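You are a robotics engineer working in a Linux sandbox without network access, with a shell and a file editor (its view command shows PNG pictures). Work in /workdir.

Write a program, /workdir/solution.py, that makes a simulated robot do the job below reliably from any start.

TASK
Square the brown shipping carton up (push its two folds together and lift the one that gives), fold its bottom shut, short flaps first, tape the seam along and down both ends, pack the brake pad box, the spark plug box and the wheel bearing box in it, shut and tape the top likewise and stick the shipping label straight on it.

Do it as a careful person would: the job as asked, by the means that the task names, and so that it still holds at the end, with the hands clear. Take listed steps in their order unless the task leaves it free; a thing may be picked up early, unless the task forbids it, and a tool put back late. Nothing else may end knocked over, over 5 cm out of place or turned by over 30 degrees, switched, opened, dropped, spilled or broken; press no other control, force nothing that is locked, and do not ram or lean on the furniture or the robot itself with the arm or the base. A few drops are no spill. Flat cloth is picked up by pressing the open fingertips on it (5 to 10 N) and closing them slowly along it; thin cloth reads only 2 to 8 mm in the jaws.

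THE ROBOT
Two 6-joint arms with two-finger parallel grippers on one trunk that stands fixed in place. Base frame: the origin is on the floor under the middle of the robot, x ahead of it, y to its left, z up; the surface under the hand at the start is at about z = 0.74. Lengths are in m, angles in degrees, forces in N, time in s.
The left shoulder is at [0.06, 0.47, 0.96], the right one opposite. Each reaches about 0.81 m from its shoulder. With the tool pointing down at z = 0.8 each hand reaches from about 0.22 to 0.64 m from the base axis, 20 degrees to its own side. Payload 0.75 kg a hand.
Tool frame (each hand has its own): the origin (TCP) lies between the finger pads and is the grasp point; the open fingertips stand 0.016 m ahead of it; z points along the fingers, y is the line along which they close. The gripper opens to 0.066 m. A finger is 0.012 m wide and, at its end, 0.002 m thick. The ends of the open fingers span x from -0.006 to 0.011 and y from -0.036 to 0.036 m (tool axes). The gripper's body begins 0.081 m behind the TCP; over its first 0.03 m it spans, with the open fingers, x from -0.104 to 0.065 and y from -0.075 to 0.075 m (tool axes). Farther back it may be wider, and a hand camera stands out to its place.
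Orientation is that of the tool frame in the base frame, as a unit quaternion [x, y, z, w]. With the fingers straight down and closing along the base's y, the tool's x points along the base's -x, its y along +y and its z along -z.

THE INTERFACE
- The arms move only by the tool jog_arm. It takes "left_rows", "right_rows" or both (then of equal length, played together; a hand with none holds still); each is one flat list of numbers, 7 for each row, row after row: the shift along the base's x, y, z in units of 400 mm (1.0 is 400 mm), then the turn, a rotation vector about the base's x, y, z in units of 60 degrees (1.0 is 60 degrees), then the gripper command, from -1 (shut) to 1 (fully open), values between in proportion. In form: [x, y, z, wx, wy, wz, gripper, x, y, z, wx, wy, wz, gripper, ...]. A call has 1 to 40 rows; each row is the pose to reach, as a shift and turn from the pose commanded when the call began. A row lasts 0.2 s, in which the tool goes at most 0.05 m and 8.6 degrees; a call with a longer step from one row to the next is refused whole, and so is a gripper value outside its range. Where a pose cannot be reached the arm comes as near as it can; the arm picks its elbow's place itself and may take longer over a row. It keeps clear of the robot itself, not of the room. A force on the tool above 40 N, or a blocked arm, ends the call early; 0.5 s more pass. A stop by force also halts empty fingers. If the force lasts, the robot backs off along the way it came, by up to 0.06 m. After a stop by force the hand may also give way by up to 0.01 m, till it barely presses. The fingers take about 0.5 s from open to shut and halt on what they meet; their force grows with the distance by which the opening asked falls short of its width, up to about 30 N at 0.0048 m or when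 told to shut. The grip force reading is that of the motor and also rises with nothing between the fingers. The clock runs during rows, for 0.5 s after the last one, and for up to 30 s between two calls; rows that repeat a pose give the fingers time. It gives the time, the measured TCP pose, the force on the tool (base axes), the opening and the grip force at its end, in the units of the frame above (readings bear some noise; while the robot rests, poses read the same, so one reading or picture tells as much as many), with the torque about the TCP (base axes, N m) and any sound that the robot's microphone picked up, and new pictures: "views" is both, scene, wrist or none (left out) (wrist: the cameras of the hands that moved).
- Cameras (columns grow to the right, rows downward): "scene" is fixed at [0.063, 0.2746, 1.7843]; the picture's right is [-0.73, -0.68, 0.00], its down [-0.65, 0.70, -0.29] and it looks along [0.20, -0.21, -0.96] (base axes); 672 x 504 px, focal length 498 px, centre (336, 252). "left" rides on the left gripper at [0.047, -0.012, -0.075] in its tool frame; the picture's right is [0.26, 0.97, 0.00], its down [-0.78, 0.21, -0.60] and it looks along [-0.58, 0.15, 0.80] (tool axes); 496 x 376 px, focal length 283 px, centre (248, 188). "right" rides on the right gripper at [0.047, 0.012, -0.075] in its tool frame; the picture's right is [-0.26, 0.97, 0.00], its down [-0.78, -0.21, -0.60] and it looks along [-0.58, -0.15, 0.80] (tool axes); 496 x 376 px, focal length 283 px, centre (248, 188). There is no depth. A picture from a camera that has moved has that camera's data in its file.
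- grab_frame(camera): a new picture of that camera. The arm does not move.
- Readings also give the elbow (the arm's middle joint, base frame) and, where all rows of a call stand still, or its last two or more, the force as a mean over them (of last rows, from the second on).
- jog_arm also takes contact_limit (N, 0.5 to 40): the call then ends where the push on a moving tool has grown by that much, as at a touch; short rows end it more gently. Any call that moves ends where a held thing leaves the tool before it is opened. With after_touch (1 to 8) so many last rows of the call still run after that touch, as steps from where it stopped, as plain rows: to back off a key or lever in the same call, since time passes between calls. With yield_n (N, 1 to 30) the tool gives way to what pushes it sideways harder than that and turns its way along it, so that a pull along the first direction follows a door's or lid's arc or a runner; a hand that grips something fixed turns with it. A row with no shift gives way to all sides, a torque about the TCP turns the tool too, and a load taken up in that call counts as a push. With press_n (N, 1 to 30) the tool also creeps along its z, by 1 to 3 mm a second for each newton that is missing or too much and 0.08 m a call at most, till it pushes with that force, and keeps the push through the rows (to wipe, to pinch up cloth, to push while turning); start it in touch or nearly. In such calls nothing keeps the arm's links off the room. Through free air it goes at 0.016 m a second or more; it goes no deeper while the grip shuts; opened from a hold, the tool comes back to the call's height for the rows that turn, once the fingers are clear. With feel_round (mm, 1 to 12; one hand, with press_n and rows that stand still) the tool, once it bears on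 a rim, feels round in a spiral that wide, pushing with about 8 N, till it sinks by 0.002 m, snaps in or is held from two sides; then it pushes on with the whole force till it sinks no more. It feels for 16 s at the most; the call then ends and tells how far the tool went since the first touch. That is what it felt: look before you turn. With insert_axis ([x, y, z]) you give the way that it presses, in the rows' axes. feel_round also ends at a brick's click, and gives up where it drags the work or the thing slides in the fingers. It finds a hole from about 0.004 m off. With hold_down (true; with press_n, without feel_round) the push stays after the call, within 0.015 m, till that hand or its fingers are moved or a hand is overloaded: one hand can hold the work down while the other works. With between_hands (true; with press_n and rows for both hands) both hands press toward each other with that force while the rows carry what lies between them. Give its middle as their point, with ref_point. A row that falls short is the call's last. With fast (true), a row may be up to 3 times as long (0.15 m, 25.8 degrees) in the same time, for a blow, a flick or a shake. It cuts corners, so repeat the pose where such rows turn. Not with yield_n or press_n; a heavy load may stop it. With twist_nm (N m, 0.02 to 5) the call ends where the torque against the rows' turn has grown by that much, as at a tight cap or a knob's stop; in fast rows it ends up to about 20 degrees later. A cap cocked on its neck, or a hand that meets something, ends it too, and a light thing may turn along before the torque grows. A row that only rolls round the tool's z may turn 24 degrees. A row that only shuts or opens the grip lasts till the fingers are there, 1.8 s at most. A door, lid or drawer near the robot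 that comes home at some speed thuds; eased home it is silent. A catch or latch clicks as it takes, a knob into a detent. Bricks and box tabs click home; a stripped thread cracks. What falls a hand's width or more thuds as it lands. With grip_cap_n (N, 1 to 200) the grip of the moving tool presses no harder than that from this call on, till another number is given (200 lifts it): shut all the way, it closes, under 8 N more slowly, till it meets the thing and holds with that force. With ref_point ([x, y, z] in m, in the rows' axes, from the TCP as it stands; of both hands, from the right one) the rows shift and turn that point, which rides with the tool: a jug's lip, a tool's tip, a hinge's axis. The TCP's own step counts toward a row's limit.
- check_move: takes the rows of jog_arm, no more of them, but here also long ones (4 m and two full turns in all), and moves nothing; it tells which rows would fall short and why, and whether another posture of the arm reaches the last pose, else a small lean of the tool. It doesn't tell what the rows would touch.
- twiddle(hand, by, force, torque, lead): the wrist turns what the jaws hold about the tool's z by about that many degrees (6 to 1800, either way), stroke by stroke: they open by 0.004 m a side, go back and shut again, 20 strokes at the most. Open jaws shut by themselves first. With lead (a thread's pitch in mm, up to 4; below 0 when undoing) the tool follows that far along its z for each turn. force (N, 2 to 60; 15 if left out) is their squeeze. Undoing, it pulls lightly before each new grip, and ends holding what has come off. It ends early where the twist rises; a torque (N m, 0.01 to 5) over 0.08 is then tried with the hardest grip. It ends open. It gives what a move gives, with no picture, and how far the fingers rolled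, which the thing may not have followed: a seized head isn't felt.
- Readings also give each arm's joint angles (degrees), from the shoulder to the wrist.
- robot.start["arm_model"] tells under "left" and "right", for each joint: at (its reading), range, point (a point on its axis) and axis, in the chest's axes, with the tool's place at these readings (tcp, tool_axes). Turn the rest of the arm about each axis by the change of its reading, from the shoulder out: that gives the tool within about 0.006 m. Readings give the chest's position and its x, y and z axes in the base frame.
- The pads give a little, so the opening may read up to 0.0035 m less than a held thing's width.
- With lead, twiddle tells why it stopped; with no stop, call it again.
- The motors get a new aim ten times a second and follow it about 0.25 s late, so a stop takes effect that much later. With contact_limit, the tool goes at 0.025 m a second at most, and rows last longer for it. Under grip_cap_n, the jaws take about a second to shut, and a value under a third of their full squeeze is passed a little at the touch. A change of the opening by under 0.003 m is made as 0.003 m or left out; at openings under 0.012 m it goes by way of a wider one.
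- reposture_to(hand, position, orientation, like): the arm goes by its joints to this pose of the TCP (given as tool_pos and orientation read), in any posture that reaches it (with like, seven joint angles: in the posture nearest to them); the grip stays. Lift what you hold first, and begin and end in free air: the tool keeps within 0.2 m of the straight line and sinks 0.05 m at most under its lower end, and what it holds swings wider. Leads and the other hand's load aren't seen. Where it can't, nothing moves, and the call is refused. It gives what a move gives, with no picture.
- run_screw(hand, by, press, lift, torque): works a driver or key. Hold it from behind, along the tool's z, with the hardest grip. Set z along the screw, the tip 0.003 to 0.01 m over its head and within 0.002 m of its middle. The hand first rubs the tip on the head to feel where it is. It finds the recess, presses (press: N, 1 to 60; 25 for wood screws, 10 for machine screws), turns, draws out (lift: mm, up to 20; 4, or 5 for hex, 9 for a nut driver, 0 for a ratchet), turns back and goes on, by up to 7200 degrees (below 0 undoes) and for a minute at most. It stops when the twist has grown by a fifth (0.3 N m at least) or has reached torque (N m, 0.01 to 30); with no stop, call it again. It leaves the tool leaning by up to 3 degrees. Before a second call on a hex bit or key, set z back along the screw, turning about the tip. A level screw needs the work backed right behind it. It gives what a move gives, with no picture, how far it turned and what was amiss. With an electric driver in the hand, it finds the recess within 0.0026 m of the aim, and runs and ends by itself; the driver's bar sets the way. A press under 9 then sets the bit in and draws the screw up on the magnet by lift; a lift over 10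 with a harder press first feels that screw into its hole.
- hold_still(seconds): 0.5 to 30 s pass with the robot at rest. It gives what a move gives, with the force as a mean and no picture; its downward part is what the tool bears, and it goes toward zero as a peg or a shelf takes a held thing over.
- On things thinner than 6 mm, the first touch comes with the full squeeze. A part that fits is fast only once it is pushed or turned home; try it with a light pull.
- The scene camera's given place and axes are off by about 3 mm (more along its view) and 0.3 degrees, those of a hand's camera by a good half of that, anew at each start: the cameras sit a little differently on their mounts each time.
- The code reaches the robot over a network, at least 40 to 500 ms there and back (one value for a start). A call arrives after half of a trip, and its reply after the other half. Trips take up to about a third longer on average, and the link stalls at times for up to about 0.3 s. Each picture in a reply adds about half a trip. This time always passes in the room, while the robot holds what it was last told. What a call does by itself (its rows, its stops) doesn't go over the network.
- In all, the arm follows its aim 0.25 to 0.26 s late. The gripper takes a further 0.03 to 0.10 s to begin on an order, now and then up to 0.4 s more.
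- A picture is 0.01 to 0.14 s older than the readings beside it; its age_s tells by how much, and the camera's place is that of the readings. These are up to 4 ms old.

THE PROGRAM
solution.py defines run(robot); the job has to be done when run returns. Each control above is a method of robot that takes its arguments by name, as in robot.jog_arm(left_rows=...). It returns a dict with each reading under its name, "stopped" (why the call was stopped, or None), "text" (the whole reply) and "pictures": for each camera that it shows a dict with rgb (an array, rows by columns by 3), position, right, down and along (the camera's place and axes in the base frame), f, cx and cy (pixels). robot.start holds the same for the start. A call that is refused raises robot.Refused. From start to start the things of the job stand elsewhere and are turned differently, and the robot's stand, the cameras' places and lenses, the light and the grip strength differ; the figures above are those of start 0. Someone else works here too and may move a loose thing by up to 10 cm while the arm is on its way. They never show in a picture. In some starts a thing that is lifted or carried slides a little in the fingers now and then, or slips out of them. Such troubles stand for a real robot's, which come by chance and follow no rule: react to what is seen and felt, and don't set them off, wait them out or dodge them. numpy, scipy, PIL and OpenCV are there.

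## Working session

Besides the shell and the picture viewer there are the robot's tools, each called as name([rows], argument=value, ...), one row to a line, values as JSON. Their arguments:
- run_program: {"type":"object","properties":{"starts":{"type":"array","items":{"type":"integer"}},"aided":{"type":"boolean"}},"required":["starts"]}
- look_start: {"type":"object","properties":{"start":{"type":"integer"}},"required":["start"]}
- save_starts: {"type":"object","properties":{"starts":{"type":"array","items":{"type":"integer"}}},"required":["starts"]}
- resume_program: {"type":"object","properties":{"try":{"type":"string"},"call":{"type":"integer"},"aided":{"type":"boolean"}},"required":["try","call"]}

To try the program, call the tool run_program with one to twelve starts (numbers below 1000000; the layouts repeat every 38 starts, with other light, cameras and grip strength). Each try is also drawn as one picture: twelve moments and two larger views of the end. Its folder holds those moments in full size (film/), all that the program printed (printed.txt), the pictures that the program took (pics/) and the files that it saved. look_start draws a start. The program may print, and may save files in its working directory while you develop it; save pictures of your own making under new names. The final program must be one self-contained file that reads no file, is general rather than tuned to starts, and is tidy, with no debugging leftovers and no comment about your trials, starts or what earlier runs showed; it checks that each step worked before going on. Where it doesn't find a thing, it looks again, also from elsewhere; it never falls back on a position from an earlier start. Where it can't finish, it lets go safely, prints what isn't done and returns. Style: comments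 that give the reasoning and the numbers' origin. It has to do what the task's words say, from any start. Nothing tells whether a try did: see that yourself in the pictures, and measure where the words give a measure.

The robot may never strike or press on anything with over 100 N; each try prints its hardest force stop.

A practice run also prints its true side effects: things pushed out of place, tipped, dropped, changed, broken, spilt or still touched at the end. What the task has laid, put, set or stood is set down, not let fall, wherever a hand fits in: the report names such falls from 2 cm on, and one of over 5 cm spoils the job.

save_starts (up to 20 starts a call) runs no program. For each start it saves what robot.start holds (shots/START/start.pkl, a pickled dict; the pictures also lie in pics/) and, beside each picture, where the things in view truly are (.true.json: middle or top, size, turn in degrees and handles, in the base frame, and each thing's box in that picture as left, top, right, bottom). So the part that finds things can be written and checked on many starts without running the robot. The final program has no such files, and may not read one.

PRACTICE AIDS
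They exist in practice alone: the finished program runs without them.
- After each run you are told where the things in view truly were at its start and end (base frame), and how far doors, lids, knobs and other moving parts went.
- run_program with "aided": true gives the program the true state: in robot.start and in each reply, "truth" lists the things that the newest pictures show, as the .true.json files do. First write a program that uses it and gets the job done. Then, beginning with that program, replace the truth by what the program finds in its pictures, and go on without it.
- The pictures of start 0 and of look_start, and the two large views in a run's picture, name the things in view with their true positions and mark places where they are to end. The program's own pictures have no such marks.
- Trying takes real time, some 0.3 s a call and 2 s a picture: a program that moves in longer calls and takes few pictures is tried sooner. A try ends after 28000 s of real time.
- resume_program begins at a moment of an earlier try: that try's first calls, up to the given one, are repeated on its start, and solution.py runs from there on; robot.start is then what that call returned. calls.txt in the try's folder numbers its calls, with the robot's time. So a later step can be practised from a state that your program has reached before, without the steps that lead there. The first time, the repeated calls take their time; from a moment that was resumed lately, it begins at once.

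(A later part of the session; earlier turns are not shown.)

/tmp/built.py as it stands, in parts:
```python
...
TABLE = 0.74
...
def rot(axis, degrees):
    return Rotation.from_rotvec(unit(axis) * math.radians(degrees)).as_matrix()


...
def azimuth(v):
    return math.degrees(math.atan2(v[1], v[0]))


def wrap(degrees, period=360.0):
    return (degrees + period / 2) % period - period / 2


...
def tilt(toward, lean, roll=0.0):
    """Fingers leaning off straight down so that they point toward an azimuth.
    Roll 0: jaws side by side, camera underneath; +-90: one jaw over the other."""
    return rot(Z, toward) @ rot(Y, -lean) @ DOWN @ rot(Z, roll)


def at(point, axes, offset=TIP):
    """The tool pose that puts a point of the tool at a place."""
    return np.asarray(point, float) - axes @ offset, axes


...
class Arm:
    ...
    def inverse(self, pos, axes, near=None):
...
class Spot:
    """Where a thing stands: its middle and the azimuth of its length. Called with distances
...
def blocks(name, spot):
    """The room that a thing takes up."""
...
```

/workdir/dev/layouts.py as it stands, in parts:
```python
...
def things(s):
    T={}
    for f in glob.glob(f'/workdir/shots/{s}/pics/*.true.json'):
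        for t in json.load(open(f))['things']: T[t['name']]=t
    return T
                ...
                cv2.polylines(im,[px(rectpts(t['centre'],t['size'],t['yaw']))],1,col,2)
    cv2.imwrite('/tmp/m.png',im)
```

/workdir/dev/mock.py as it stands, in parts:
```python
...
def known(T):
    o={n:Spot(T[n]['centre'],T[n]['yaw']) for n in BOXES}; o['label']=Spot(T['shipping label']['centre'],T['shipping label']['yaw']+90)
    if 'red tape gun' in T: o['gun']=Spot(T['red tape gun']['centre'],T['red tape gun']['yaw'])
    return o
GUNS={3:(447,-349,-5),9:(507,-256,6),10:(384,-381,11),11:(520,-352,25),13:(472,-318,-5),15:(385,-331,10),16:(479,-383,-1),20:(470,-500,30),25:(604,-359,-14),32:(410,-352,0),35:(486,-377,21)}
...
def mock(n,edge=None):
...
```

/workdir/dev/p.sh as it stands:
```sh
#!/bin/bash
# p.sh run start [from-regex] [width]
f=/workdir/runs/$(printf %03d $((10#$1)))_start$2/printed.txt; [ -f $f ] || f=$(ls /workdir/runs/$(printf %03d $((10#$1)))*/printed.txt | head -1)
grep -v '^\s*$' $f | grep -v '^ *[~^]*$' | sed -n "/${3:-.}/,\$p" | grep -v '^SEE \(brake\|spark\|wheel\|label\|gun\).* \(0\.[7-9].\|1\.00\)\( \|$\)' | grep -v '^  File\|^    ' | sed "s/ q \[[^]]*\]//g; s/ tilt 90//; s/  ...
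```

```bash
cd /workdir; sed -n 330,660p src/p4_job.py; cat src/dbg.py src/dbg_eyes.py
```

```text
        turn = [(share, 0.022, 0, 9) for share in np.linspace(0, 1, 7)]
        if self.left.pos[2] > TABLE + 0.2:
            self.rig.travel({arm: [clamp(0, 0.09, 0.03)[arm]] + [clamp(*step)[arm] for step in turn] for arm in self.arms})
        self.rig.place(clamp(0, 0, 0.025))
        self.both(clamp, [(0,), (0, 0, 0, 9)], speed=0.03)
        self.check('clamped')  # DEBUG
        self.both(clamp, turn, speed=0.06, turn=25)
        self.check('turned')  # DEBUG
        self.both(clamp, [(1, -0.008, 0, 9), (1, -0.008), (1, 0, 0.025)], speed=0.03)
        self.check('quarter')  # DEBUG

    def turn_over(self):
        """Two quarter turns, with a new grip in between. The grips are high enough for the hands to
        pass over the label feeder."""
        carton, midway = self.find_carton(SHUT), self.work.moved(-0.025, 0, 6)
        self.quarter_turn(HALF_WIDE, (carton.moved(0.015), 0.158, 169, 155, -13, -6), (midway, 0.139, 79, 65, -8, 0))
        self.quarter_turn(HALF_WIDE, (midway.moved(0.072), 0.157, 79, 65, -8, 0), (self.work.moved(-0.02, 0, 3), 0.105, -11, -25, 10, 10))
        self.rise(UPRIGHT + FLAP + 0.06)
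        self.hinge = UPRIGHT
        self.find_carton(OPEN_FLAPS, self.work)

    # -------------------------------------------------------------- tape

    def take_gun(self):
        """The gun's weight turns it in the jaws till its handle rests on the hand's body, with the
        hand leaning some 44 degrees to it; taken at 33 degrees, it hardly swings. The wrist is all but
        straight here, so the hand goes by its joints as far as it can."""
        rig, hand, gun = self.rig, self.right, self.locate('gun')
        grip, axes = gun(*GUN_GRIP[:2], GUN_MIDDLE + GUN_GRIP[2]), tilt(gun.yaw, 33, 180)

        def above(*heights):
            return {hand: [(grip + height * Z, axes) for height in heights]}

        rig.travel(above(0.18, 0.06, 0.04, 0.02, 0))
        rig.travel(above(0.06, 0.04, 0.02, 0))
        shift, turn = self.look_closely(hand, ['red'], gun_bodies(*gun.centre[:2], gun.yaw), grip)
        grip, axes = grip + shift, rot(Z, turn) @ axes
        rig.place(above(0.04), speed=0.1)
        rig.place(above(0), speed=0.05)
        rig.grip(hand, 0)
        show(hand); print('width', hand.width)  # DEBUG
        if abs(hand.width - 0.022) > 0.004:
            raise Trouble('the hand missed the handle')
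        self.gun_home = self.gun_home or Spot(np.maximum(grip[:2], [0.362, -1]), gun.yaw + turn)      # nearer, the hand meets the platform
        hand.holding, self.seat = 'gun', GUN_SEAT
        rig.move({hand: (grip + 0.06 * Z, axes, None, 3 * Z)}, speed=0.05, touching=True)
        hand.push = np.zeros(3)
        hand.contact = GUN_SEAT.T @ (GUN_ROLLER - GUN_GRIP)
        hand.load, hand.load_at = GUN_WEIGHT, GUN_SEAT.T @ (0.03 * X - GUN_GRIP)
        rig.travel({hand: (grip + 0.3 * Z, axes)})

    def measure_gun(self, roller, axes):
        """The gun's roller and axes are meant to be so. The scene camera tells how it truly sits in the hand."""
        hand = self.right
        shift, turn, share = View(self.rig.look()).fit_pose(['tape', 'card', 'yellow'], [roller + body @ axes.T for body in tape_bodies()],
                                                            roller, (0.02, 0.02, 0.003, 8, 2, 2), hidden=-axes[:, 2])
        swing = turn @ axes[:, 1]       # about the line of the jaws, the one way that it can turn in them
        if share < 0.45 or abs(swing) > 16:
            raise Trouble('the gun does not sit in the hand as it should')
        self.seat = rot(Y, -swing) @ GUN_SEAT
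        hand.contact = hand.axes.T @ (roller + shift - hand.pos)

    def return_gun(self):
        rig, hand, grip, axes = self.rig, self.right, self.gun_home(0, 0, GUN_MIDDLE + GUN_GRIP[2]), rot(Z, self.gun_home.yaw) @ self.seat
        for heights in ((0.3, 0.06, 0.04, 0.02, 0), (0.06, 0.04, 0.02, 0)):
            rig.travel({hand: [(grip + height * Z, axes) for height in heights]})
        rig.place({hand: (grip + 0.03 * Z, axes)}, speed=0.1)
        hand.load, hand.contact, hand.holding = 0.0, TIP, None
        rig.move({hand: (grip - 0.003 * Z, axes)}, speed=0.02, touching=True)
        rig.grip(hand, OPEN)
        rig.move({hand: (grip + 0.06 * Z, axes)}, speed=0.1)
        rig.travel({hand: (grip + 0.2 * Z, axes)})

    def tape_seam(self):
        """Up the far wall, along the seam and down the near wall, while the left hand holds the flaps
        down. The tape takes hold from about 5 N on a wall and 9 N on the springy top. It is heard
        to rip off the roll every 20 mm, and to snap when it is cut."""
        carton, rig, left, right = self.find_carton(RESTING), self.rig, self.left, self.right
        top, end = self.hinge + BOARD, HALF_LONG + BOARD + ROLLER_RADIUS
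        upright = np.c_[-Z, carton.u, -carton.v]
        off = np.zeros(3)       # what to add to the roller's place to get the arm's aim

        def astride(height, newtons=0):
            return (*at(carton(-0.03 - height / 2, 0, top + height), tilt(carton.yaw, 38), TIP + 0.004 * X), OPEN, -newtons * Z)

        def beside(height, newtons=0):
            return (*at(carton(-0.03, 0.058, top + height), tilt(carton.yaw - 50, 45), TIP + 0.004 * X), 0.0, -newtons * Z)

        def roller(along, height, rake, forward=0, down=0, across=0.0):
            """Rake: how far the handle leans ahead of the roller, from upright."""
            return (*at(carton(along, across, top + height) + off, upright @ rot(Z, rake) @ self.seat, right.contact), None,
                    forward * carton.u - down * Z)

        def roll(*steps, speed=0.03, wait=0):
            rig.heard.clear()
            rig.move({right: [roller(*s) for s in steps]}, speed=speed, turn=15, touching=True, wait=wait)
            self.check_gun(steps[-1], top)  # DEBUG
            return rig.heard

        def feel(direction):
            off[:] -= direction * (right.lag() @ direction)

        self.take_gun()
        hover = roller(0.085, 0.085, 0, across=-0.11)       # beside the carton, the tape shows against the table
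        rig.travel({right: [hover, roller(end, 0, 0), roller(0, 0, 20), roller(-end, -0.07, 56)]})
        rig.place({right: hover})
        self.check_gun('hover', top)  # DEBUG
        self.measure_gun(carton(0.085, -0.11, top + 0.085), upright)
        rig.travel({left: astride(0.12)})
        rig.place({left: astride(0.055)}, speed=0.1)
        rig.move({left: [astride(0.035, 1), astride(0, 12), astride(0, 18)]}, speed=0.03, touching=True)
        # The camera can't tell the roller's height, so it is set down beside the seam.
        rig.place({right: roller(0.085, 0.04, 0, across=-0.075)}, speed=0.1)
        for height in np.arange(0.024, -0.016, -0.004):
            rig.move({right: roller(0.085, height, 0, across=-0.075)}, speed=0.03, touching=True)
            if right.lag()[2] < -0.004:
                break
        off[2] = right.point()[2] - top - ROLLER_RADIUS
        self.check_gun('touch %.0f' % (1000 * off[2]), top)  # DEBUG
        rig.move({right: [roller(0.085, 0.035, 0, across=-0.075), roller(end + 0.04, 0.03, 10)]}, speed=0.1)
        rig.place({right: roller(end + 0.035, -0.058, 0)})
        # The gun must never move back, or it tears the tape off; so take up the joints' slack first.
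        roll((end + 0.02, -0.05, 0))
        for newtons in (3, 4.5, 6, 7.5, 9):
            if 'rip' in roll((end, -0.052 + 0.0015 * newtons, 0, -newtons), speed=0.02, wait=2):
                break
        else:
            print('the tape does not take hold')
        newtons = np.clip(newtons + 1, 6, 8)
        roll((end, -0.008, 0, -newtons))
        on_wall = right.point() @ carton.u
        for height in np.arange(0.002, 0.04, 0.007):       # till the roller runs on to the top
            roll((end, height, 0, -newtons))
            if right.point() @ carton.u < on_wall - 0.012:
                break
        roll((end - 0.012, height + 0.002, 3, -3), (end - 0.022, 0.010, 5, -3, 8), (0.085, 0.008, 10, -3, 9))
        feel(Z)
        roll((0.055, 0.008, 14, -3, 10))
        rig.move({left: [astride(0), astride(0.045)]}, speed=0.05)
        rig.move({left: [beside(0.045), beside(0.002)]}, speed=0.06)
        rig.move({left: beside(0, 16)}, touching=True)
        # Trailing the hand, the roller keeps its line; the steep rake for the near wall comes as late as it can.
        roll((0.015, 0.008, 24, -2, 10), (-0.04, 0.008, 28, -1, 10))
        feel(Z)
        roll((-0.085, 0.008, 32, -1, 10), (-0.097, 0.008, 48, -1, 10))
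        on_top = right.point()[2]
        for along in np.arange(-0.105, -0.18, -0.008):     # till it runs off the top
            roll((along, 0.008, 50, -1, 9))
            if right.point()[2] < on_top - 0.012:
                break
        feel(carton.u)
        roll((along, -0.018, 55, 1, 1))
        roll((along, -0.018, 56, 8, 1))
        # Brought upright, the gun sets its blade on the tape, 25 mm behind the roller.
        for height, rake in ((-0.035, 56), (-0.05, 56), (-0.06, 56), (-0.07, 56), (-0.07, 48), (-0.07, 40), (-0.07, 30)):
            if 'snap' in roll((along, height, rake, 8, 1)):
                break
        roll((along, height, rake), (along - 0.03, height, 35))
        rig.move({right: roller(along - 0.03, 0.04, 30)}, speed=0.06)
        rig.move({left: [beside(0), beside(0.08)]}, speed=0.06)
        rig.move({right: roller(-end, 0.08, 20)})
        self.park(left)
        self.return_gun()
        self.check_tape()

    def check_tape(self):
        view = self.scene()
        carton = self.find_carton(SHUT, view=view)
        self.show_tape(view)  # DEBUG
        strip = view.plan(view.mask('tape'), carton, np.arange(-0.11, 0.11, 0.004), np.arange(-0.008, 0.009, 0.004), self.hinge + BOARD)
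        print('strip', strip.mean())  # DEBUG
        if np.mean(strip > 0.5) < 0.9:
            raise Trouble('the tape does not cover the seam')

    # -------------------------------------------------------------- packing

    def grasp_for(self, name, box):
        """The hand, the yaw and the shift along the box with which most room is left round the hand."""
        length, width, _ = BOXES[name]
        arm = self.left if box.centre[1] > 0 else self.right
        obstacles = self.obstacles(name) + [PLATFORM, Block(self.carton, 2 * HALF_LONG + 0.01, 2 * HALF_WIDE + 0.01, UPRIGHT + FLAP)]
        choices = []
        for turn in range(0, 360, 90 if length == width else 180):
            for shift in (0, -0.012, 0.012):
                spot = box.moved(0, 0, turn).moved(shift)
                poses = [(spot(0, 0, TABLE + height), tilt(spot.yaw, 0), min(width + 0.016, OPEN)) for height in (0.024, 0.05, 0.08, 0.14)]
                room = clearance(np.vstack([hand_points(*pose) for pose in poses]), obstacles)
                twist = abs(wrap(spot.yaw - azimuth(box.centre - arm.shoulder)))
                choices.append((min(room, 0.012) - 0.2 * abs(shift) - twist * 1e-5 - (twist > 160), room, spot, shift))
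        return (arm, *max(choices, key=lambda c: c[0])[1:])

    def slide_box(self, name, box):
        """Draw a box that stands too near something out into the open, with the fingertips on its top."""
        rig, arm = self.rig, self.grasp_for(name, box)[0]
        length, width, height = BOXES[name]
        obstacles = self.obstacles(name) + [PLATFORM, Block(self.carton, 2 * HALF_LONG + 0.01, 2 * HALF_WIDE + 0.01, UPRIGHT + FLAP)]

        def on_top(spot, above=0.0, newtons=0):
            return (*at(spot(0, 0, TABLE + height + above), tilt(spot.yaw, 0)), 0.0, -newtons * Z)

        def room(spot):
            return min(clearance(hand_points(*on_top(spot)), obstacles), 0.015) - 1e-5 * abs(wrap(spot.yaw - azimuth(box.centre - arm.shoulder)))

        def merit(shift):
            path = np.vstack([cuboid(Spot(box.centre + f * shift, box.yaw), length, width, TABLE + 0.01, TABLE + 0.02) for f in (0.3, 0.6, 1)])
            return (min(self.grasp_for(name, Spot(box.centre + shift, box.yaw))[1], 0.02) + min(clearance(path, obstacles), 0.005)
                    + min(path[:, 0].min() - self.edge, 0) - 0.05 * np.linalg.norm(shift))

        press = max((box.moved(along, 0, turn) for along in (0, -0.2 * length, 0.2 * length) for turn in range(0, 360, 45)), key=room)
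        shift = max((distance * heading(a) for distance in (0.025, 0.05) for a in range(0, 360, 30)), key=merit)
        goal = Spot(press.centre + shift, press.yaw)
        print('slide box', box, press, np.round(shift, 3), room(press), merit(shift))  # DEBUG
        rig.travel({arm: on_top(press, 0.2)})
        rig.place({arm: on_top(press, 0.02)})
        rig.move({arm: [on_top(press), on_top(press, 0, 4), on_top(goal, 0, 4), on_top(goal), on_top(goal, 0.02)]}, speed=0.03, touching=True)
        self.rise(1.0, arm)

    def pack(self, name, side, floor):
        """The hand's rail (0.15 m) only just fits across the carton (0.17 m). Leaning the hand
        sideways puts the box down beside the middle, so that there is room for two rows."""
        rig, (length, width, height) = self.rig, BOXES[name]
        carton = self.find_carton(OPEN_FLAPS)
        for slides_left in (2, 1, 0):
            box = self.locate(name)
            arm, room, spot, along = self.grasp_for(name, box)
            print('grasp', arm.name, round(room, 3), spot, along)  # DEBUG
            if room > 0.004 or not slides_left:
                break
            self.slide_box(name, box)
        grip, axes, opening = spot(0, 0, TABLE + 0.024), tilt(spot.yaw, 0), min(width + 0.016, OPEN)
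        rig.travel({arm: [(grip + 0.22 * Z, axes, OPEN), (grip, axes)]})
        rig.place({arm: (grip + 0.075 * Z, axes)})
        shift, turn = self.look_closely(arm, [BOX_COLOURS[name], 'white'], [cuboid(box, length, width, TABLE, TABLE + height)], grip)
        grip, axes = grip + shift, rot(Z, turn) @ axes
        rig.place({arm: (grip + 0.035 * Z, axes, opening)}, speed=0.08)
        rig.place({arm: (grip, axes)}, speed=0.05)
        rig.grip(arm, 0, 12)
        print(name, arm.width)  # DEBUG
        if abs(arm.width - width) > 0.005:
            raise Trouble('the hand missed the box')
        arm.holding = name
        rig.move({arm: (grip + 0.22 * Z, axes)})
        axes = rot(carton.u, side * 20) @ tilt(carton.yaw, 0)
        low = floor + 0.024 * cos(20) + width / 2 * sin(20)

        def inside(across, height):
            return carton(along - 0.003, side * across, height), axes

        rig.travel({arm: [inside(0.022, 0.985), inside(0.032, low)]})
        rig.place({arm: inside(0.022, 0.97)})
        for step in ((0.022, 0.9), (0.032, 0.86), (0.032, low - 0.005)):
            rig.move({arm: inside(*step)}, speed=0.05, touching=True)
            show(arm)  # DEBUG
        self.check('down', arm.name, name)  # DEBUG
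        arm.holding = None
        rig.grip(arm, OPEN)
        rig.move({arm: [inside(0.024, low + 0.025), inside(0.028, 0.86), inside(0.022, 0.9), inside(0.022, 0.985)]}, speed=0.08)
        self.check('packed', arm.name, 'box')  # DEBUG
        del self.things[name]

    # -------------------------------------------------------------- the label

    def stick_label(self):
        """Pinch the end that stands out over the feeder, lay the other end on a long flap, and hold
        it there with the right hand while the left one comes off the glue. Then wipe it down."""
        rig, left, right, top, shelf = self.rig, self.left, self.right, UPRIGHT + BOARD, TABLE + FEEDER[2]
        carton, label = self.find_carton(SHUT), self.locate('label')
        shift, turn = np.zeros(3), 0.0

        def hold(spot, along, height, opening=None):
            """The hand comes from 45 degrees aside, where its rail passes the carton's edge."""
            return (*at(spot(along, 0, height) + shift, tilt(spot.yaw + turn, 65, 90) @ rot(Y, 45)), opening)

        rig.travel({left: [hold(label, -0.1, shelf + 0.2, OPEN), hold(label, -0.046, shelf)]})
        rig.place({left: hold(label, -0.1, shelf + 0.025)}, speed=0.1)
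        shift, turn = self.look_closely(left, ['white'], [cuboid(label, *LABEL, shelf, shelf)], label(-0.046, 0, shelf))
        rig.place({left: hold(label, -0.085, shelf, 0.03)}, speed=0.08)
        rig.place({left: hold(label, -0.046, shelf)}, speed=0.04)
        rig.grip(left, 0)
        rig.move({left: [hold(label, -0.04, shelf + 0.03), hold(label, -0.02, shelf + 0.08), hold(label, -0.02, shelf + 0.15)]},
                 speed=0.05, touching=True)
        self.check('lifted', 'scene', 'label')  # DEBUG
        goal = carton.moved(0, 0.043)
        rig.travel({left: hold(goal, -0.017, top + 0.12)})
        rig.place({left: hold(goal, -0.017, top + 0.095)})
        self.check('hover', 'scene', 'ship')  # DEBUG
        # The label hangs at 45 degrees; its far end stays put while the hand sinks round it.
        rig.move({left: [hold(goal, -0.017, top + 0.07), hold(goal, -0.03, top + 0.052), hold(goal, -0.032, top + 0.049)]},
                 speed=0.03, touching=True)

        def dab(across, height, newtons=0):
            return (*at(goal(0.04, across, top + height), tilt(carton.yaw + 120, 20 - 220 * across)), 0.0, -newtons * Z)

        def wipe(along, opening, height=0.0, newtons=0):
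            return (*at(goal(along, 0, top + height), tilt(carton.yaw, 35), TIP + 0.004 * X), opening, -newtons * Z)

        rig.travel({right: dab(0, 0.09)})
        rig.move({right: [dab(0, 0.012), dab(0, 0, 4)]}, speed=0.04, touching=True)
        self.check('dab', 'scene', 'ship')  # DEBUG
        rig.grip(left, 0.014)
        rig.move({left: [hold(goal, -0.075, top + 0.048), hold(goal, -0.10, top + 0.09)]}, speed=0.03, touching=True)
        rig.move({right: [dab(0, 0), dab(0, 0.025), dab(-0.1, 0.025), dab(-0.1, 0.008), dab(-0.1, 0, 10)]}, speed=0.05, touching=True)
        rig.travel({left: wipe(0.03, 0.016, 0.07)})
        for opening in (0.016, 0.05):
            rig.move({left: [wipe(0.03, opening, 0.03)]})
            rig.move({left: [wipe(0.045, opening, 0.01), wipe(0.045, opening, 0, 3), wipe(-0.055, opening, 0, 3), wipe(-0.055, opening),
                             wipe(-0.055, opening, 0.03)]}, speed=0.04, touching=True)
            self.check('wiped', 'scene', 'ship')  # DEBUG
        rig.move({right: [dab(-0.1, 0), dab(-0.1, 0.03)]}, speed=0.05)
        self.rise(top + 0.12)
        self.park()
        self.check('end', 'scene', 'ship')  # DEBUG

    def steps(self):
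        return [('square the carton up', self.square),
                ('turn it', self.bring_to_work),
                ("fold the bottom's short flaps", self.fold_short_flaps),
                ("fold the bottom's long flaps", self.fold_long_flaps),
                ('tape the bottom', self.tape_seam),
                ('turn the carton over', self.turn_over),
                ('set it straight', self.bring_to_work),
                ('pack the brake pad box', lambda: self.pack('brake pad box', -1, FLOOR)),
                ('pack the spark plug box', lambda: self.pack('spark plug box', 1, FLOOR)),
                ('pack the wheel bearing box', lambda: self.pack('wheel bearing box', 1, FLOOR + BOXES['spark plug box'][2])),
                ("fold the top's short flaps", self.fold_short_flaps),
                ("fold the top's long flaps", self.fold_long_flaps),
                ('tape the top', self.tape_seam),
                ('stick the label on', self.stick_label)]

# ---- debug helpers
import pickle, traceback
np.set_printoptions(linewidth=200, suppress=True, precision=4)
CLIPS = []; SHOTS = []
def clips():
    if CLIPS:
        c = max(CLIPS, key=lambda c: np.abs(c[1] - c[2]).max())
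        if np.abs(c[1] - c[2]).max() > 12: print('CLIP', len(CLIPS), c[0][0], c[1][3:].astype(int), c[2][3:].astype(int))
        CLIPS.clear()
def remark(r):
    rem = [l for l in r['text'].split('\n') if l and not l.startswith(('left_', 'right_', 'chest', 'time_s', 'left joints', 'right joints', 'stops so far', 'heard: rip', 'heard: snap'))]
    if rem: print('REMARK', r['time_s'], rem)
def short_names(r):
    return {t['name'].replace('brown shipping carton', 'C').replace(' flap', '').replace('bottom', 'bot').replace('C ', ''): t for t in r.get('truth', [])}
def truth(rig, cam='scene'):
    r = rig.robot.grab_frame(camera=cam); SHOTS.append((cam, np.asarray(r['pictures'][cam]['position']).tolist(), int(np.asarray(r['pictures'][cam]['rgb'], int).sum()), r.get('truth')))
    return short_names(r)
def corner(T):
    for k, f in (('left wall', 0), ('right wall', 0), ('back wall', 1)):
        if k in T: return 180 - T[k]['now'] if f else T[k]['now']
def state(rig, cam='scene', names=(), T=None):
    T = T or truth(rig, cam); c = T.get('C', {})
    print('  t', rig.time, 'ang', corner(T), c.get('centre'), 'yaw', c.get('yaw'), 'tilt', c.get('tilt'), {k: round(v['now']) for k, v in sorted(T.items()) if k.endswith(('top', 'bot')) and abs(v['now']) > 2},
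          [(k[:5], v.get('centre'), v.get('yaw'), v.get('tilt')) for k, v in T.items() if any(n in k for n in names)] or '')
    return T
def show(*arms):
    for a in arms: print(' ', a.name[0], 'lag', np.round(a.lag() * 1000).astype(int), 'F', np.round(a.force).astype(int), 'at', np.round(a.point(), 3), 'q', np.round(a.joints).astype(int), end='')
    print()
def resumed(rig):
    for a in rig.arms:
        if rig.robot.start[a.name + '_grasp_force'] > 8: a.grip = 0
def guarded(f):
    def run(robot):
        try: f(robot)
        except Exception: print(traceback.format_exc()[-900:])
        pickle.dump(SHOTS, open('truths.pkl', 'wb')); print('\n' * 3 + ' ' * 3000)
    return run
def _check(self, what, cam='scene', *names):
    print('--', what, end=' '); show(*self.arms); state(self.rig, cam, names)
def _check_gun(self, what, top):
    c, R = self.carton, self.right; T = truth(self.rig); g = T.get('red tape gun'); F = np.c_[c.u, c.v, Z]
    G = R.axes @ self.seat.T; I = lambda x: ' '.join('%d' % round(v) for v in x); true = ''
    mid = [np.array(T[k]['centre']) + 0.122 * c.u * np.sign((c.centre - T[k]['centre']) @ c.u) for k in ('left wall', 'right wall') if k in T]
    if mid: self.mid = mid[0] * [1, 1, 0]
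    mid = getattr(self, 'mid', c.centre)
    if g:
        d = unit(np.array(g['centre']) - g['handles'][0]); z = G[:, 2] * [1, 1, 0]; z = unit(z) * sin(g.get('tilt', 90)) + Z * cos(g.get('tilt', 90)); z = unit(z - d * (z @ d)); Gt = np.c_[d, np.cross(z, d), z] @ rot(Z, -10.3)
        true = 'TRUE %s psi %.0f hv %.0f t%d' % (I(1000 * (g['centre'] + Gt @ GUN_ROLLER - mid - top * Z) @ F), math.degrees(math.atan2(Gt[:, 0] @ c.u, -Gt[2, 0])), 1000 * (g['handles'][0] - mid) @ c.v, g.get('tilt', 0))
    print('--', what if isinstance(what, str) else I(np.array(what) * [1000, 1000, 1, 1, 1][:len(what)]), '| rol', I(1000 * (R.point() - c(0, 0, top)) @ F), '| F', I(R.force @ F), '|',
          true, ('box ' + I(1000 * (mid - c.centre) @ F[:, :2])) * isinstance(what, str), ''.join(h[0] for h in self.rig.heard))
Job.check, Job.check_gun = _check, _check_gun
def face(d, o, a, b, w, h, px=0.0005):
    i, j = np.meshgrid(np.arange(w / px), np.arange(h / px)); P = o + i[..., None] * px * a + j[..., None] * px * b - d['position']
    z = P @ d['along']; return cv2.remap(np.ascontiguousarray(d['rgb']), (d['cx'] + d['f'] * (P @ d['right']) / z - 0.5).astype('f4'), (d['cy'] + d['f'] * (P @ d['down']) / z - 0.5).astype('f4'), cv2.INTER_CUBIC)
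KEPT = [0]
def keep(view, bodies):
    im = cv2.resize(view.rgb[..., ::-1], None, fx=2, fy=2, interpolation=cv2.INTER_CUBIC); P = np.vstack(bodies); a, b, t, n = view.outline(bodies)
    for p in view.pixels(P[a] + t * (P[b] - P[a])): cv2.circle(im, (int(2 * p[0] + 1), int(2 * p[1] + 1)), 1, (255, 255, 0), -1)
    if im.shape[1] > 1000:
        c = np.clip(np.int32(2 * view.pixels(P.mean(0))), [248, 188], [im.shape[1] - 248, im.shape[0] - 188]); im = im[c[1] - 188:c[1] + 188, c[0] - 248:c[0] + 248]
    else: im = cv2.resize(im, None, fx=0.5, fy=0.5, interpolation=cv2.INTER_AREA)
    KEPT[0] += 1; cv2.imwrite('fit%02d.jpg' % KEPT[0], im)
def _report(self, name, spot, share, corner_=None):
    T = short_names(self.rig.last); t = None; more = ''
    if name == 'carton':
        yaw = next((T[k]['yaw'] for k in ('C', 'inside') if k in T), None)
        for p, q in (('left wall', 'right wall'), ('C', 'back wall')):
            if p in T and q in T and yaw is not None: t = Spot((np.array(T[p]['centre']) + T[q]['centre']) / 2, yaw); break
        more = 'corner %.1f true %s' % (corner_, corner(T)) + ' ' + str({k: round(v['now']) for k, v in sorted(T.items()) if k.endswith(('top', 'bot')) and abs(v['now']) > 2})
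    elif name == 'lying':
        more = 'corner %.1f true %s' % (corner_, corner(T))
        if 'C' in T: t = Spot(T['C']['centre'], T['C']['yaw'])
    else:
        k = {'gun': 'red tape gun', 'label': 'shipping label'}.get(name, name)
        if k in T: t = Spot(T[k]['centre'], T[k]['yaw'] + 90 * (name == 'label'))
    print('SEE', name[:6], spot, '%.2f' % share, '' if t is None else 'err %.0f %.0f %.0f' % (*(1000 * (spot.centre - t.centre)[:2]), wrap(spot.yaw - t.yaw, 90)), more)
def _show_tape(self, view):
    c, top = self.carton, self.hinge + BOARD; KEPT[0] += 1
    cv2.imwrite('fit%02d.jpg' % KEPT[0], face(self.rig.last['pictures']['scene'], c(-0.2, 0.15, top), c.u, -c.v, 0.3968, 0.3008, 0.0008)[..., ::-1])
Job.report, Job.show_tape, Job.keep = _report, _show_tape, staticmethod(keep)
def do(job, first=0, last=99):
    for what, step in job.steps()[first:last]:
        print('=====', what, job.rig.time); step()
```

```bash
cd /workdir
cat dev/q.sh; ls runs 2>/dev/null | tail -3; ls | head -30; dev/q.sh 082 7 | cut -c1-200 | head -90
```

```text
#!/bin/bash
# q.sh run start from [to] : like p.sh, joins the state line to its check line and drops long-flap detail
/workdir/dev/p.sh $1 $2 "${3:-.}" 400 | sed -n "1,/${4:-NEVER}/p" | awk '/^ t /{sub(/^ t [0-9.]+ ang/,""); printf " |%s\n",$0; open=0; next} {if(open) printf "\n"; printf "%s",$0; open=1} END{printf "\n"}' | grep -v '^-- ([0-8][0-9], 0\.06' | sed -E 's/ lag//g; s/ yaw//; s/ tilt 0//; s/ \{\}//; s/ bot:/B/g; s/ top:/T/g; s/\.0( |$)/\1/g; s/ true None//; s/([^0-9])0\.([0-9])/\1.\2/g' | cut -c1-${W:-170}
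081_start14
081_start7
082_start7
__pycache__
dev
pics
runs
shots
solution.py
src
start0
SEE spark (.3251,.2222,40.3) .61 err -7 -2 2 
SEE carton (.3474,-.0026,-21.7) .80 corner 87
close [0. 15. -9.] [.3 .5 2.5] .69
CLIP 2 r [148 5 28] [91 3 85]
CLIP 1 r [148 5 28] [98 3 77]
CLIP 4 r [155 7 20] [128 6 47]
 r [-1 0 0] F [2 0 2]
width .0219
CLIP 2 r [96 3 79] [123 2 52]
-- hover | rol 85 -112 85 | F 4 5 -1 | TRUE 78 -107 91 psi -2 hv -137 t97 box 5 5 
close [-6. 4. -0.] [9.3 3. 3. ] .65
-- touch -7 | rol 87 -71 5 | F 5 7 4 | TRUE 81 -66 9 psi -1 hv -67 t90 box 10 -1 
-- 156 -50 0 | rol 154 0 -63 | F 10 13 0 | TRUE 150 3 -60 psi -2 hv 9 t89 
-- 136 -48 0 -3 | rol 138 0 -60 | F 12 11 -2 | TRUE 139 4 -58 psi -0 hv 8 t89 
-- 136 -45 0 -4 | rol 131 1 -58 | F 2 -4 -6 | TRUE 140 6 -58 psi 2 hv 9 t88 
-- 136 -43 0 -6 | rol 125 3 -56 | F 1 -7 -8 | TRUE 140 6 -57 psi 4 hv 12 t88 
-- 136 -41 0 -8 | rol 123 4 -53 | F 0 -9 -9 | TRUE 139 6 -53 psi 4 hv 13 t87 r
-- 136 -8 0 -8 | rol 118 9 -12 | F -1 -12 -11 | TRUE 141 1 -11 psi 6 hv 15 t84 r
-- 136 2 0 -8 | rol 118 14 -12 | F 12 10 0 | TRUE 139 4 -11 psi 5 hv 18 t84 
-- 136 9 0 -8 | rol 113 22 2 | F 12 12 3 | TRUE 93 18 9 psi 1 hv 25 t87 r
-- 136 16 0 -8 | rol 83 31 8 | F 3 4 -3 | TRUE 90 15 10 psi 0 hv 25 t87 
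-- 85 8 10 -3 9 | rol 72 10 8 | F 5 7 12 | TRUE 64 2 9 psi 7 hv 10 t88 rr
-- 55 8 14 -3 10 | rol 41 9 10 | F 3 6 10 | TRUE 33 2 10 psi 11 hv 9 t88 rr
-- -40 8 28 -1 10 | rol -38 6 9 | F 3 -2 6 | TRUE -29 -10 10 psi 31 hv 17 t82 rrr
-- -97 8 48 -1 10 | rol -99 4 5 | F 4 -3 3 | TRUE -85 -13 12 psi 52 hv 27 t80 rr
-- -105 8 50 -1 9 | rol -108 3 5 | F 2 -1 4 | TRUE -94 -11 11 psi 53 hv 26 t81 
-- -113 8 50 -1 9 | rol -115 3 5 | F 6 -6 1 | TRUE -101 -13 12 psi 54 hv 27 t80 
-- -121 8 50 -1 9 | rol -122 3 5 | F 6 -5 2 | TRUE -109 -13 12 psi 54 hv 27 t80 r
-- -129 8 50 -1 9 | rol -133 4 4 | F 6 -4 1 | TRUE -120 -9 10 psi 53 hv 28 t81 
-- -137 8 50 -1 9 | rol -155 -7 -16 | F 5 -8 -7 | TRUE -164 -19 -28 psi 43 hv 22 t82 
-- -137 -18 55 1 1 | rol -153 2 -19 | F 2 -3 -3 | TRUE -161 -11 -33 psi 48 hv 26 t84 
-- -137 -18 56 8 1 | rol -126 2 -16 | F 2 -4 -4 | TRUE -136 -11 -33 psi 50 hv 35 t84 
-- -137 -35 56 8 1 | rol -125 2 -33 | F -2 0 -1 | TRUE -137 -13 -52 psi 50 hv 35 t84 
-- -137 -50 56 8 1 | rol -125 3 -48 | F -2 1 -1 | TRUE -137 -14 -68 psi 49 hv 35 t84 
-- -137 -60 56 8 1 | rol -126 1 -59 | F -2 0 -2 | TRUE -136 -16 -76 psi 50 hv 35 t84 
-- -137 -70 56 8 1 | rol -125 2 -68 | F -2 1 -1 | TRUE -136 -16 -86 psi 50 hv 34 t83 
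-- -137 -70 48 8 1 | rol -131 2 -72 | F -10 10 -3 | TRUE -146 -16 -88 psi 42 hv 32 t83 
-- -137 -70 40 8 1 | rol -137 4 -69 | F -11 9 -2 | TRUE -155 -15 -84 psi 34 hv 29 t83 
-- -137 -70 30 8 1 | rol -143 6 -64 | F -11 7 2 | TRUE -170 -14 -76 psi 22 hv 28 t83 
-- -167 -70 35 | rol -187 1 -70 | F 5 -9 -6 | TRUE -212 -21 -82 psi 25 hv 24 t83 s
SEE carton (.3500,-.0128,-22.1) .80 corner 87
strip .97364426
===== turn the carton over 771.4
SEE carton (.3501,-.0127,-22.1) .80 corner 86.9
-- clamped l [2 3 -2] F [2 10 2] r [1 -2 0] F [-5 -10 2] | 87.7 [.318, -.096, .876] -22 {backB 90, frontB 90, leftB 95, rightB 90} 
-- turned l [9 7 -6] F [0 5 6] r [-1 -3 -8] F [-3 -7 6] | 87.7 [.331, -.082, .876] -9 {backB 90, frontB 90, leftB 95, rightB 90} 
-- quarter l [-1 0 -1] F [4 -2 -5] r [-6 -1 -19] F [3 2 9] | 87.7 [.329, -.099, .876] -9 tilt 83 {backB 90, frontB 90, leftB 95, rightB 90} 
-- clamped l [3 4 0] F [1 10 2] r [4 -4 -1] F [-5 -10 3] | 87.7 [.366, -.093, .879] -6 tilt 91 {backB 90, frontB 90, leftB 95, rightB 90} 
CLIP 6 r [162 70 -202] [152 68 -172]
REMARK 813.6 [stopped in row 24 (right hand): the force on the tool passed its limit at 40 N (the readings are from after the stop); the commanded pose is now the measure
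<run_path>.Halted: stopped in row 24 (right hand): the force on the tool passed its limit at 40 N (the readings are from after the stop); the commanded pose is now the me
```

```bash
cd /workdir; cat dev/mock.py; cat dev/mockall.sh; ls dev
```

```text
"""offline kinematic check: load the debug build with an ideal rig and ideal eyes"""
import sys, pickle, numpy as np, types, os, subprocess
sys.path.insert(0,'/workdir/dev')
src=''.join(open('/workdir/src/'+f).read() for f in ['p1_arms.py','dbg.py','p2_things.py','p3_eyes.py','p4_job.py','dbg_eyes.py'])
open('/tmp/built.py','w').write(src); sys.path.insert(0,'/tmp')
import built as S
from built import *
from layouts import things
def pic(s,cam='scene'):
    d=pickle.load(open(f'/workdir/shots/{s}/start.pkl','rb'))['pictures'][cam]; return {k:np.array(v) if k!='f' else v for k,v in d.items()}
def load(p):
    import json; d=json.load(open(p.replace('.png','.json'))); d={k:np.array(v) if isinstance(v,list) else v for k,v in d.items()}; d['rgb']=cv2.imread(p)[...,::-1].copy(); return d
def flat_of(T):
    for k,d in (('',0.085),(' back wall',-0.085),(' left wall',0.12),(' right wall',-0.12)):
        n='brown shipping carton'+k
        if n in T:
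            yaw=next(T[m]['yaw'] for m in ('brown shipping carton','brown shipping carton inside') if m in T)
            return Spot(T[n]['centre'],yaw).moved(d)
def known(T):
    o={n:Spot(T[n]['centre'],T[n]['yaw']) for n in BOXES}; o['label']=Spot(T['shipping label']['centre'],T['shipping label']['yaw']+90)
    if 'red tape gun' in T: o['gun']=Spot(T['red tape gun']['centre'],T['red tape gun']['yaw'])
    return o
GUNS={3:(447,-349,-5),9:(507,-256,6),10:(384,-381,11),11:(520,-352,25),13:(472,-318,-5),15:(385,-331,10),16:(479,-383,-1),20:(470,-500,30),25:(604,-359,-14),32:(410,-352,0),35:(486,-377,21)}
EDGES={**{s:0.25 for s in (2,7,8,12,16,22,25,29,30,31,33,34,35,37)},19:0.3}
class FakeRobot:
    def __init__(s,n): s.start=pickle.load(open(f'/workdir/shots/{n}/start.pkl','rb'))
    def reposture_to(s,**k): raise RuntimeError('reposture')
LOG=[]; LEAN={}
def play(self,wanted,options):
    n=len(next(iter(wanted.values())))
    for i in range(n):
        for a,st in wanted.items():
            pos,axes,a.grip,a.push,a.slack,a.aim=st[i]; a.command=(pos,axes); a.pos,a.axes=a.aim; a.joints=a.inverse(a.pos,a.axes,a.joints); a.width=a.grip
            if a.grip==0 and 'grip_cap_n' in options: a.width=self.next_width
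        LOG.append((self.stage,[(a.pos,a.axes,a.joints.copy(),a.grip,a.load,a.command) for a in self.arms],self.free,self.job.state()))
    self.time+=0.2*n+0.8; CLIPS.clear(); self.heard+=['rip']
def mock(n,edge=None):
    S.print=lambda *a,**k:None
    S.Rig.play=play; S.Rig.stage=''; S.Rig.free=False; S.Rig.wait=lambda s,t:setattr(s,'time',s.time+t); S.Rig.look=lambda *a:None; S.View=lambda *a:None
    if not hasattr(S.Rig,'travel0'):
        S.Rig.travel0=S.Rig.travel
        def travel(s,g): s.free=True; s.travel0(g); s.free=False
        S.Rig.travel=travel
    if not hasattr(S.Arm,'wr0'):
        S.Arm.wr0=S.Arm.within_reach
        def wr(a,pos,axes,*r,**kw):
            o=a.wr0(pos,axes,*r,**kw); d=np.linalg.norm(turn_between(axes,o[1]))
            if d>1: k=(LOG[-1][0][:2] if LOG else '',a.name[0]); LEAN[k]=max(LEAN.get(k,(0,0)),(round(d),round(float(pos[2]),3)))
            return o
        S.Arm.within_reach=wr
    LEAN.clear()
    S.Job.check=S.Job.check_gun=S.Job.report=S.Job.check_tape=lambda *a:None; S.show=S.keep=lambda *a:None
    T=things(n); K=known(T); flat=[flat_of(T).moved(-0.085),2]
    if 'gun' not in K: g=GUNS[n]; K['gun']=Spot(np.array(g[:2])/1000,g[2])
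    S.find_table_edge=lambda v:edge or EDGES.get(n,0.2); S.find_lying=lambda v:(flat[0],flat[1],1); S.find_roller=lambda *a:np.zeros(3)
    j=S.Job(FakeRobot(n)); j.rig.job=j; j.flaps=None; j.notes=[]
    def thing(v,name,*a): j.rig.next_width=BOXES[name][1] if name in BOXES else 0.022*(name=='gun'); return K[name],1
    S.find_thing=thing
    def fc(flaps,near=None,view=None): j.park(); j.flaps=flaps; j.carton=near or j.carton; j.corner=90; return j.carton
    j.find_carton=fc; j.measure_gun=lambda *a:None; j.look_closely=lambda *a:(np.zeros(3),0.0)
    j.state=lambda:(dict(j.things),j.carton,j.hinge,j.flaps)
    sf=j.slide_flat
    def slide(a,b): sf(a,b); flat[0]=b; j.notes.append('slide')
    po=j.push_open
    def push_open(c,k): j.notes.append('cost %.3f'%j.cost(c)); po(c,k); flat[:]=c.moved(np.clip(c.centre[1]+0.03,0,0.05)+0.015),80
    j.push_open=push_open
    j.slide_flat=slide; sb=j.slide_box
    def slide_box(name,box):
        k=len(LOG); sb(name,box); arm=0 if box.centre[1]>0 else 1; P=np.array([l[1][arm][0] for l in LOG[k:]]); low=P[P[:,2]<P[:,2].min()+0.002]
        K[name]=Spot(box.centre+low[-1]-low[0],box.yaw); j.notes.append('box '+name[:3]+str(np.round((low[-1]-low[0])[:2]*1000)))
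    j.slide_box=slide_box
    LOG.clear(); return j
sh=[np.array([0.06,0.47,0.96]),np.array([0.06,-0.47,0.96])]
def stats():
    out={}
    for st in dict.fromkeys(l[0] for l in LOG):
        L=[l for l in LOG if l[0]==st]; rows=[l[1] for l in L]; o=out[st]={}
        for k in (0,1):
            q=np.array([r[k][2] for r in rows]); room=np.minimum(q-JOINT_RANGE[:,0],JOINT_RANGE[:,1]-q); i,jj=np.unravel_index(room.argmin(),room.shape)
            w=np.array([r[k][0]-HAND*r[k][1][:,2] for r in rows]); d=np.linalg.norm(w-sh[k],axis=1)
            C=np.array([r[k][5][0]+hand_shape(r[k][3])@r[k][5][1].T for r in rows]); plat=np.hypot(np.maximum(C[...,0]-0.16,0),np.maximum(C[...,2]-0.83,0)).min(1)
            H=np.array([r[k][0]+hand_shape(r[k][3])@r[k][1].T for r in rows]); near=(1,'',0); box=(1,0)
            for i2,(l,h) in enumerate(zip(L,H)):
                th,c,hinge,flaps=l[3]
                if h[:,2].min()<0.85:
                    for n,sp in th.items():
                        if not((n=='gun' and 'tape' in st) or n in st): near=min(near,(clearance(h,blocks(n,sp)),n[:5],i2))
                if l[2] and c is not None and flaps is not None: box=min(box,(Block(c,0.25,0.18,hinge+FLAP*cos(min(flaps))+0.004).distance(h),i2))
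            o['LR'[k]]=dict(room=(room.min(),jj,i),reach=(d.max(),d.argmax()),plat=(plat.min(),plat.argmin()),near=near,box=box,table=(H[...,2].min()-TABLE,0))
        hh=[np.linalg.norm((r[0][0]+hand_shape(r[0][3])@r[0][1].T)[:,None]-(r[1][0]+hand_shape(r[1][3])@r[1][1].T)[None],axis=2).min() for r in rows[::2]]
        o['hands']=(min(hh),2*int(np.argmin(hh))); o['n']=len(rows)
    return out
def problems():
    out=[]
    for st,o in stats().items():
        for k in 'LR':
            a=o[k]; p=[]
            if a['room'][0]<3: p.append('room %.0f j%d@%d'%a['room'])
            if a['reach'][0]>0.598: p.append('reach %.3f@%d'%a['reach'])
            if a['plat'][0]<0.03: p.append('plat %.3f@%d'%a['plat'])
            if a['near'][0]<0.006: p.append('near %.3f %s@%d'%a['near'])
            if a['box'][0]<0.012: p.append('carton %.3f@%d'%a['box'])
            if p: out.append('%s/%d %s %s'%(st[:2]+st[-12:],o['n'],k,', '.join(p)))
        if o['hands'][0]<0.015: out.append('%s hands %.3f@%d'%(st[:2],*o['hands']))
    return out
if __name__=='__main__':
    for n in map(int,sys.argv[1:]):
        j=mock(n)
        for i,(what,step) in enumerate(j.steps()[:int(os.environ.get('LAST',99))]): 
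            j.rig.stage='%02d %s'%(i,what)
            try: step()
            except Exception as e: j.notes.append('EXC %d %r'%(i,e)); break
        print(n,round(j.rig.time),j.notes,' '.join('%s%s:%d@%.2f'%(*k,*v) for k,v in LEAN.items()),*problems(),sep=' | ',flush=True)
#!/bin/bash
cd /workdir; (python dev/mock.py $(seq 0 18) > /tmp/m0.txt 2>&1 & sleep 2; python dev/mock.py $(seq 19 37) > /tmp/m1.txt 2>&1; wait)
cat /tmp/m0.txt /tmp/m1.txt | sed -E "s/\| ([0-9]{2})[a-z' ]{6,14}\//| \1\//g; s/'//g; s/cost 0.0//" | cut -c1-${1:-200}
core.py
dbg.py
dbg_geo.py
e1.py
e10.py
e11.py
e12.py
e13.py
e13_plough.py
e14.py
e15.py
e16.py
e17.py
e18.py
e19.py
e2.py
e20.py
e21.py
e22.py
e23.py
e24.py
e25.py
e26.py
e27.py
e3.py
e4.py
e5.py
e6.py
e7.py
e8.py
e9.py
face.py
gun.py
k1.py
k2.py
kin.py
last.sh
layouts.py
lib0.py
lst.sh
mk.sh
mock.py
mockall.sh
mont.py
p.sh
p4_old.py
p4_tip.py
probe.pkl
q.sh
reach.py
tail.py
tapelib.py
vis.py
```

```bash
cd /workdir; cat > /tmp/lay.py <<'E'
import sys; sys.path.insert(0,'/workdir/dev')
from mock import *
im=np.full((700,1300,3),255,np.uint8)
P=lambda p:(int(650-p[1]*1000),int(700-(p[0]-0.05)*1000))
for n in range(38):
    T=things(n); K=known(T)
    if 'gun' not in K: g=GUNS[n]; K['gun']=Spot(np.array(g[:2])/1000,g[2])
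    for name,sp in K.items():
        col={'gun':(0,0,0),'label':(0,128,0),'brake pad box':(0,0,255),'spark plug box':(0,200,220),'wheel bearing box':(255,0,0)}[name]
        bl=blocks(name,sp)
        for b in (bl[1:] if name=='label' else bl[:3]):
            c=[b.middle+b.axes@(b.half*[a,c,0]) for a,c in ((1,1),(1,-1),(-1,-1),(-1,1))]
            cv2.polylines(im,[np.int32([P(p) for p in c])],True,col,1,cv2.LINE_AA)
        if name=='label': cv2.putText(im,str(n),P(bl[1].middle),0,0.4,col)
w=Spot((0.35,0.005),-21); cv2.polylines(im,[np.int32([P(w(a*.124,b*.089,0)) for a,b in ((1,1),(1,-1),(-1,-1),(-1,1))])],True,(60,120,180),2)
for x in np.arange(0.1,0.75,0.1): cv2.putText(im,'%.1f'%x,P((x,0.64)),0,0.4,(0,0,0)); cv2.line(im,P((x,0.6)),P((x,-0.65)),(220,220,220))
for y in np.arange(-0.6,0.65,0.1): cv2.putText(im,'%.1f'%y,P((0.07,y)),0,0.4,(0,0,0)); cv2.line(im,P((0.1,y)),P((0.75,y)),(220,220,220))
cv2.imwrite('/tmp/m.png',cv2.resize(im,None,fx=0.8,fy=0.8,interpolation=cv2.INTER_AREA))
E
python /tmp/lay.py
```

```text
(no output)
```

View /tmp/m.png

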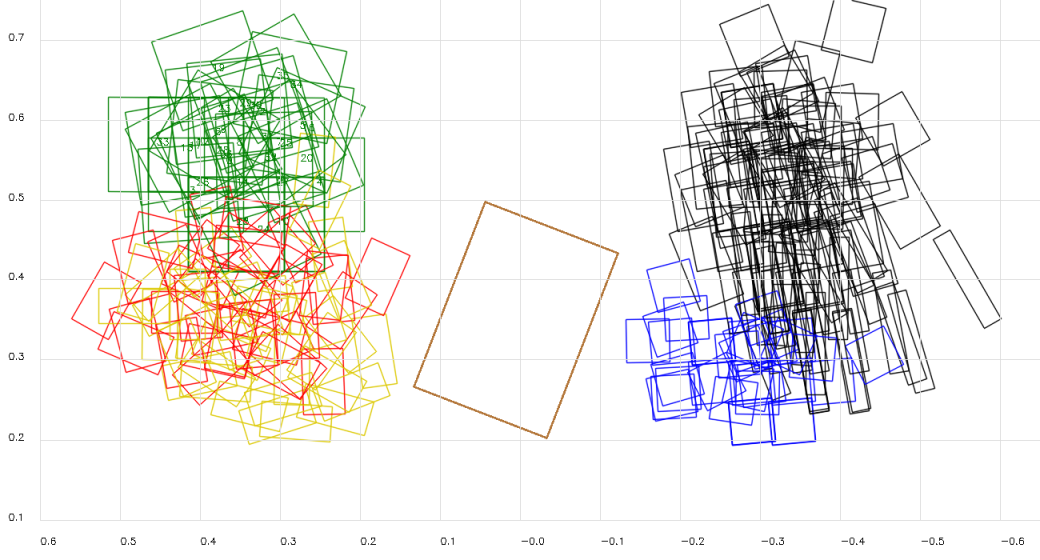

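```bash
cd /workdir; grep -n -E "^ *[0-9]+.*7(6[5-9]|7[0-9])\.[0-9]" runs/082_start7/calls.txt 2>/dev/null | cut -c1-150 | head; ls runs | tail -4; ls 082_start7 2>/dev/null | head -3; cat dev/p.sh
```

```text
337:337 771.4 s jog_arm
338:338 771.8 s grab_frame
339:339 773.8 s grab_frame
080_start7
081_start14
081_start7
082_start7
#!/bin/bash
# p.sh run start [from-regex] [width]
f=/workdir/runs/$(printf %03d $((10#$1)))_start$2/printed.txt; [ -f $f ] || f=$(ls /workdir/runs/$(printf %03d $((10#$1)))*/printed.txt | head -1)
grep -v '^\s*$' $f | grep -v '^ *[~^]*$' | sed -n "/${3:-.}/,\$p" | grep -v '^SEE \(brake\|spark\|wheel\|label\|gun\).* \(0\.[7-9].\|1\.00\)\( \|$\)' | grep -v '^  File\|^    ' | sed "s/ q \[[^]]*\]//g; s/ tilt 90//; s/ at \[[^]]*\]//g; s/\[ */[/g; s/'//g; s/  */ /g" | cut -c1-${4:-190}
```

```bash
cd /workdir; cat > /tmp/r1.py <<'E'
import sys; sys.path.insert(0,'/workdir/dev')
from mock import *
j=mock(14)
for yaw,x,h in ((-21,0.365,0.155),(-5,0.34,0.14),(-5,0.41,0.157),(-10,0.33,0.105)):
    g=Spot((x,0.0),yaw); print('yaw',yaw,x,h)
    for arm in j.arms:
        out=arm.side*g.v
        for br in (0,1):
            row=[]
            for roll in range(-135,181,45):
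                axes=rot(g.v,roll)@tilt(azimuth(-out),90); p=at(g(0,0,TABLE+h)+0.089*out,axes); q=arm.inverse(*p)
                if br: q=np.r_[q[:3],wrap(q[3:]*[1,-1,1]+[180,0,180])]
                row.append('%d:%d'%(roll,q[5]))
            print(' ',arm.name[0],np.round(q[:5]).astype(int),*row)
E
python /tmp/r1.py
```

```text
yaw -21 0.365 0.155
  l [-24  46  93 -92  88] -135:-85 -90:-130 -45:-175 0:139 45:94 90:49 135:4 180:-40
  l [-24  46  93  88 -88] -135:94 -90:49 -45:4 0:-40 45:-85 90:-130 135:-175 180:139
  r [ 43  31 137 154  79] -135:50 -90:95 -45:140 0:-174 45:-129 90:-84 135:-39 180:5
  r [ 43  31 137 -26 -79] -135:-129 -90:-84 -45:-39 0:5 45:50 90:95 135:140 180:-174
yaw -5 0.34 0.14
  l [ -29   39  119 -112   81] -135:-65 -90:-110 -45:-155 0:159 45:114 90:69 135:24 180:-20
  l [-29  39 119  68 -81] -135:114 -90:69 -45:24 0:-20 45:-65 90:-110 135:-155 180:159
  r [ 33  36 129 127  80] -135:57 -90:102 -45:147 0:-167 45:-122 90:-77 135:-32 180:12
  r [ 33  36 129 -53 -80] -135:-122 -90:-77 -45:-32 0:12 45:57 90:102 135:147 180:-167
yaw -5 0.41 0.157
  l [ -24   41  104 -106   80] -135:-77 -90:-122 -45:-167 0:147 45:102 90:57 135:12 180:-32
  l [-24  41 104  74 -80] -135:102 -90:57 -45:12 0:-32 45:-77 90:-122 135:-167 180:147
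  r [ 27  37 116 119  76] -135:68 -90:113 -45:158 0:-156 45:-111 90:-66 135:-21 180:23
  r [ 27  37 116 -61 -76] -135:-111 -90:-66 -45:-21 0:23 45:68 90:113 135:158 180:-156
yaw -10 0.33 0.105
  l [ -28   46  113 -107   84] -135:-65 -90:-110 -45:-155 0:159 45:114 90:69 135:24 180:-20
  l [-28  46 113  73 -84] -135:114 -90:69 -45:24 0:-20 45:-65 90:-110 135:-155 180:159
  r [ 38  42 132 138  86] -135:48 -90:93 -45:138 0:-176 45:-131 90:-86 135:-41 180:3
  r [ 38  42 132 -42 -86] -135:-131 -90:-86 -45:-41 0:3 45:48 90:93 135:138 180:-176
```

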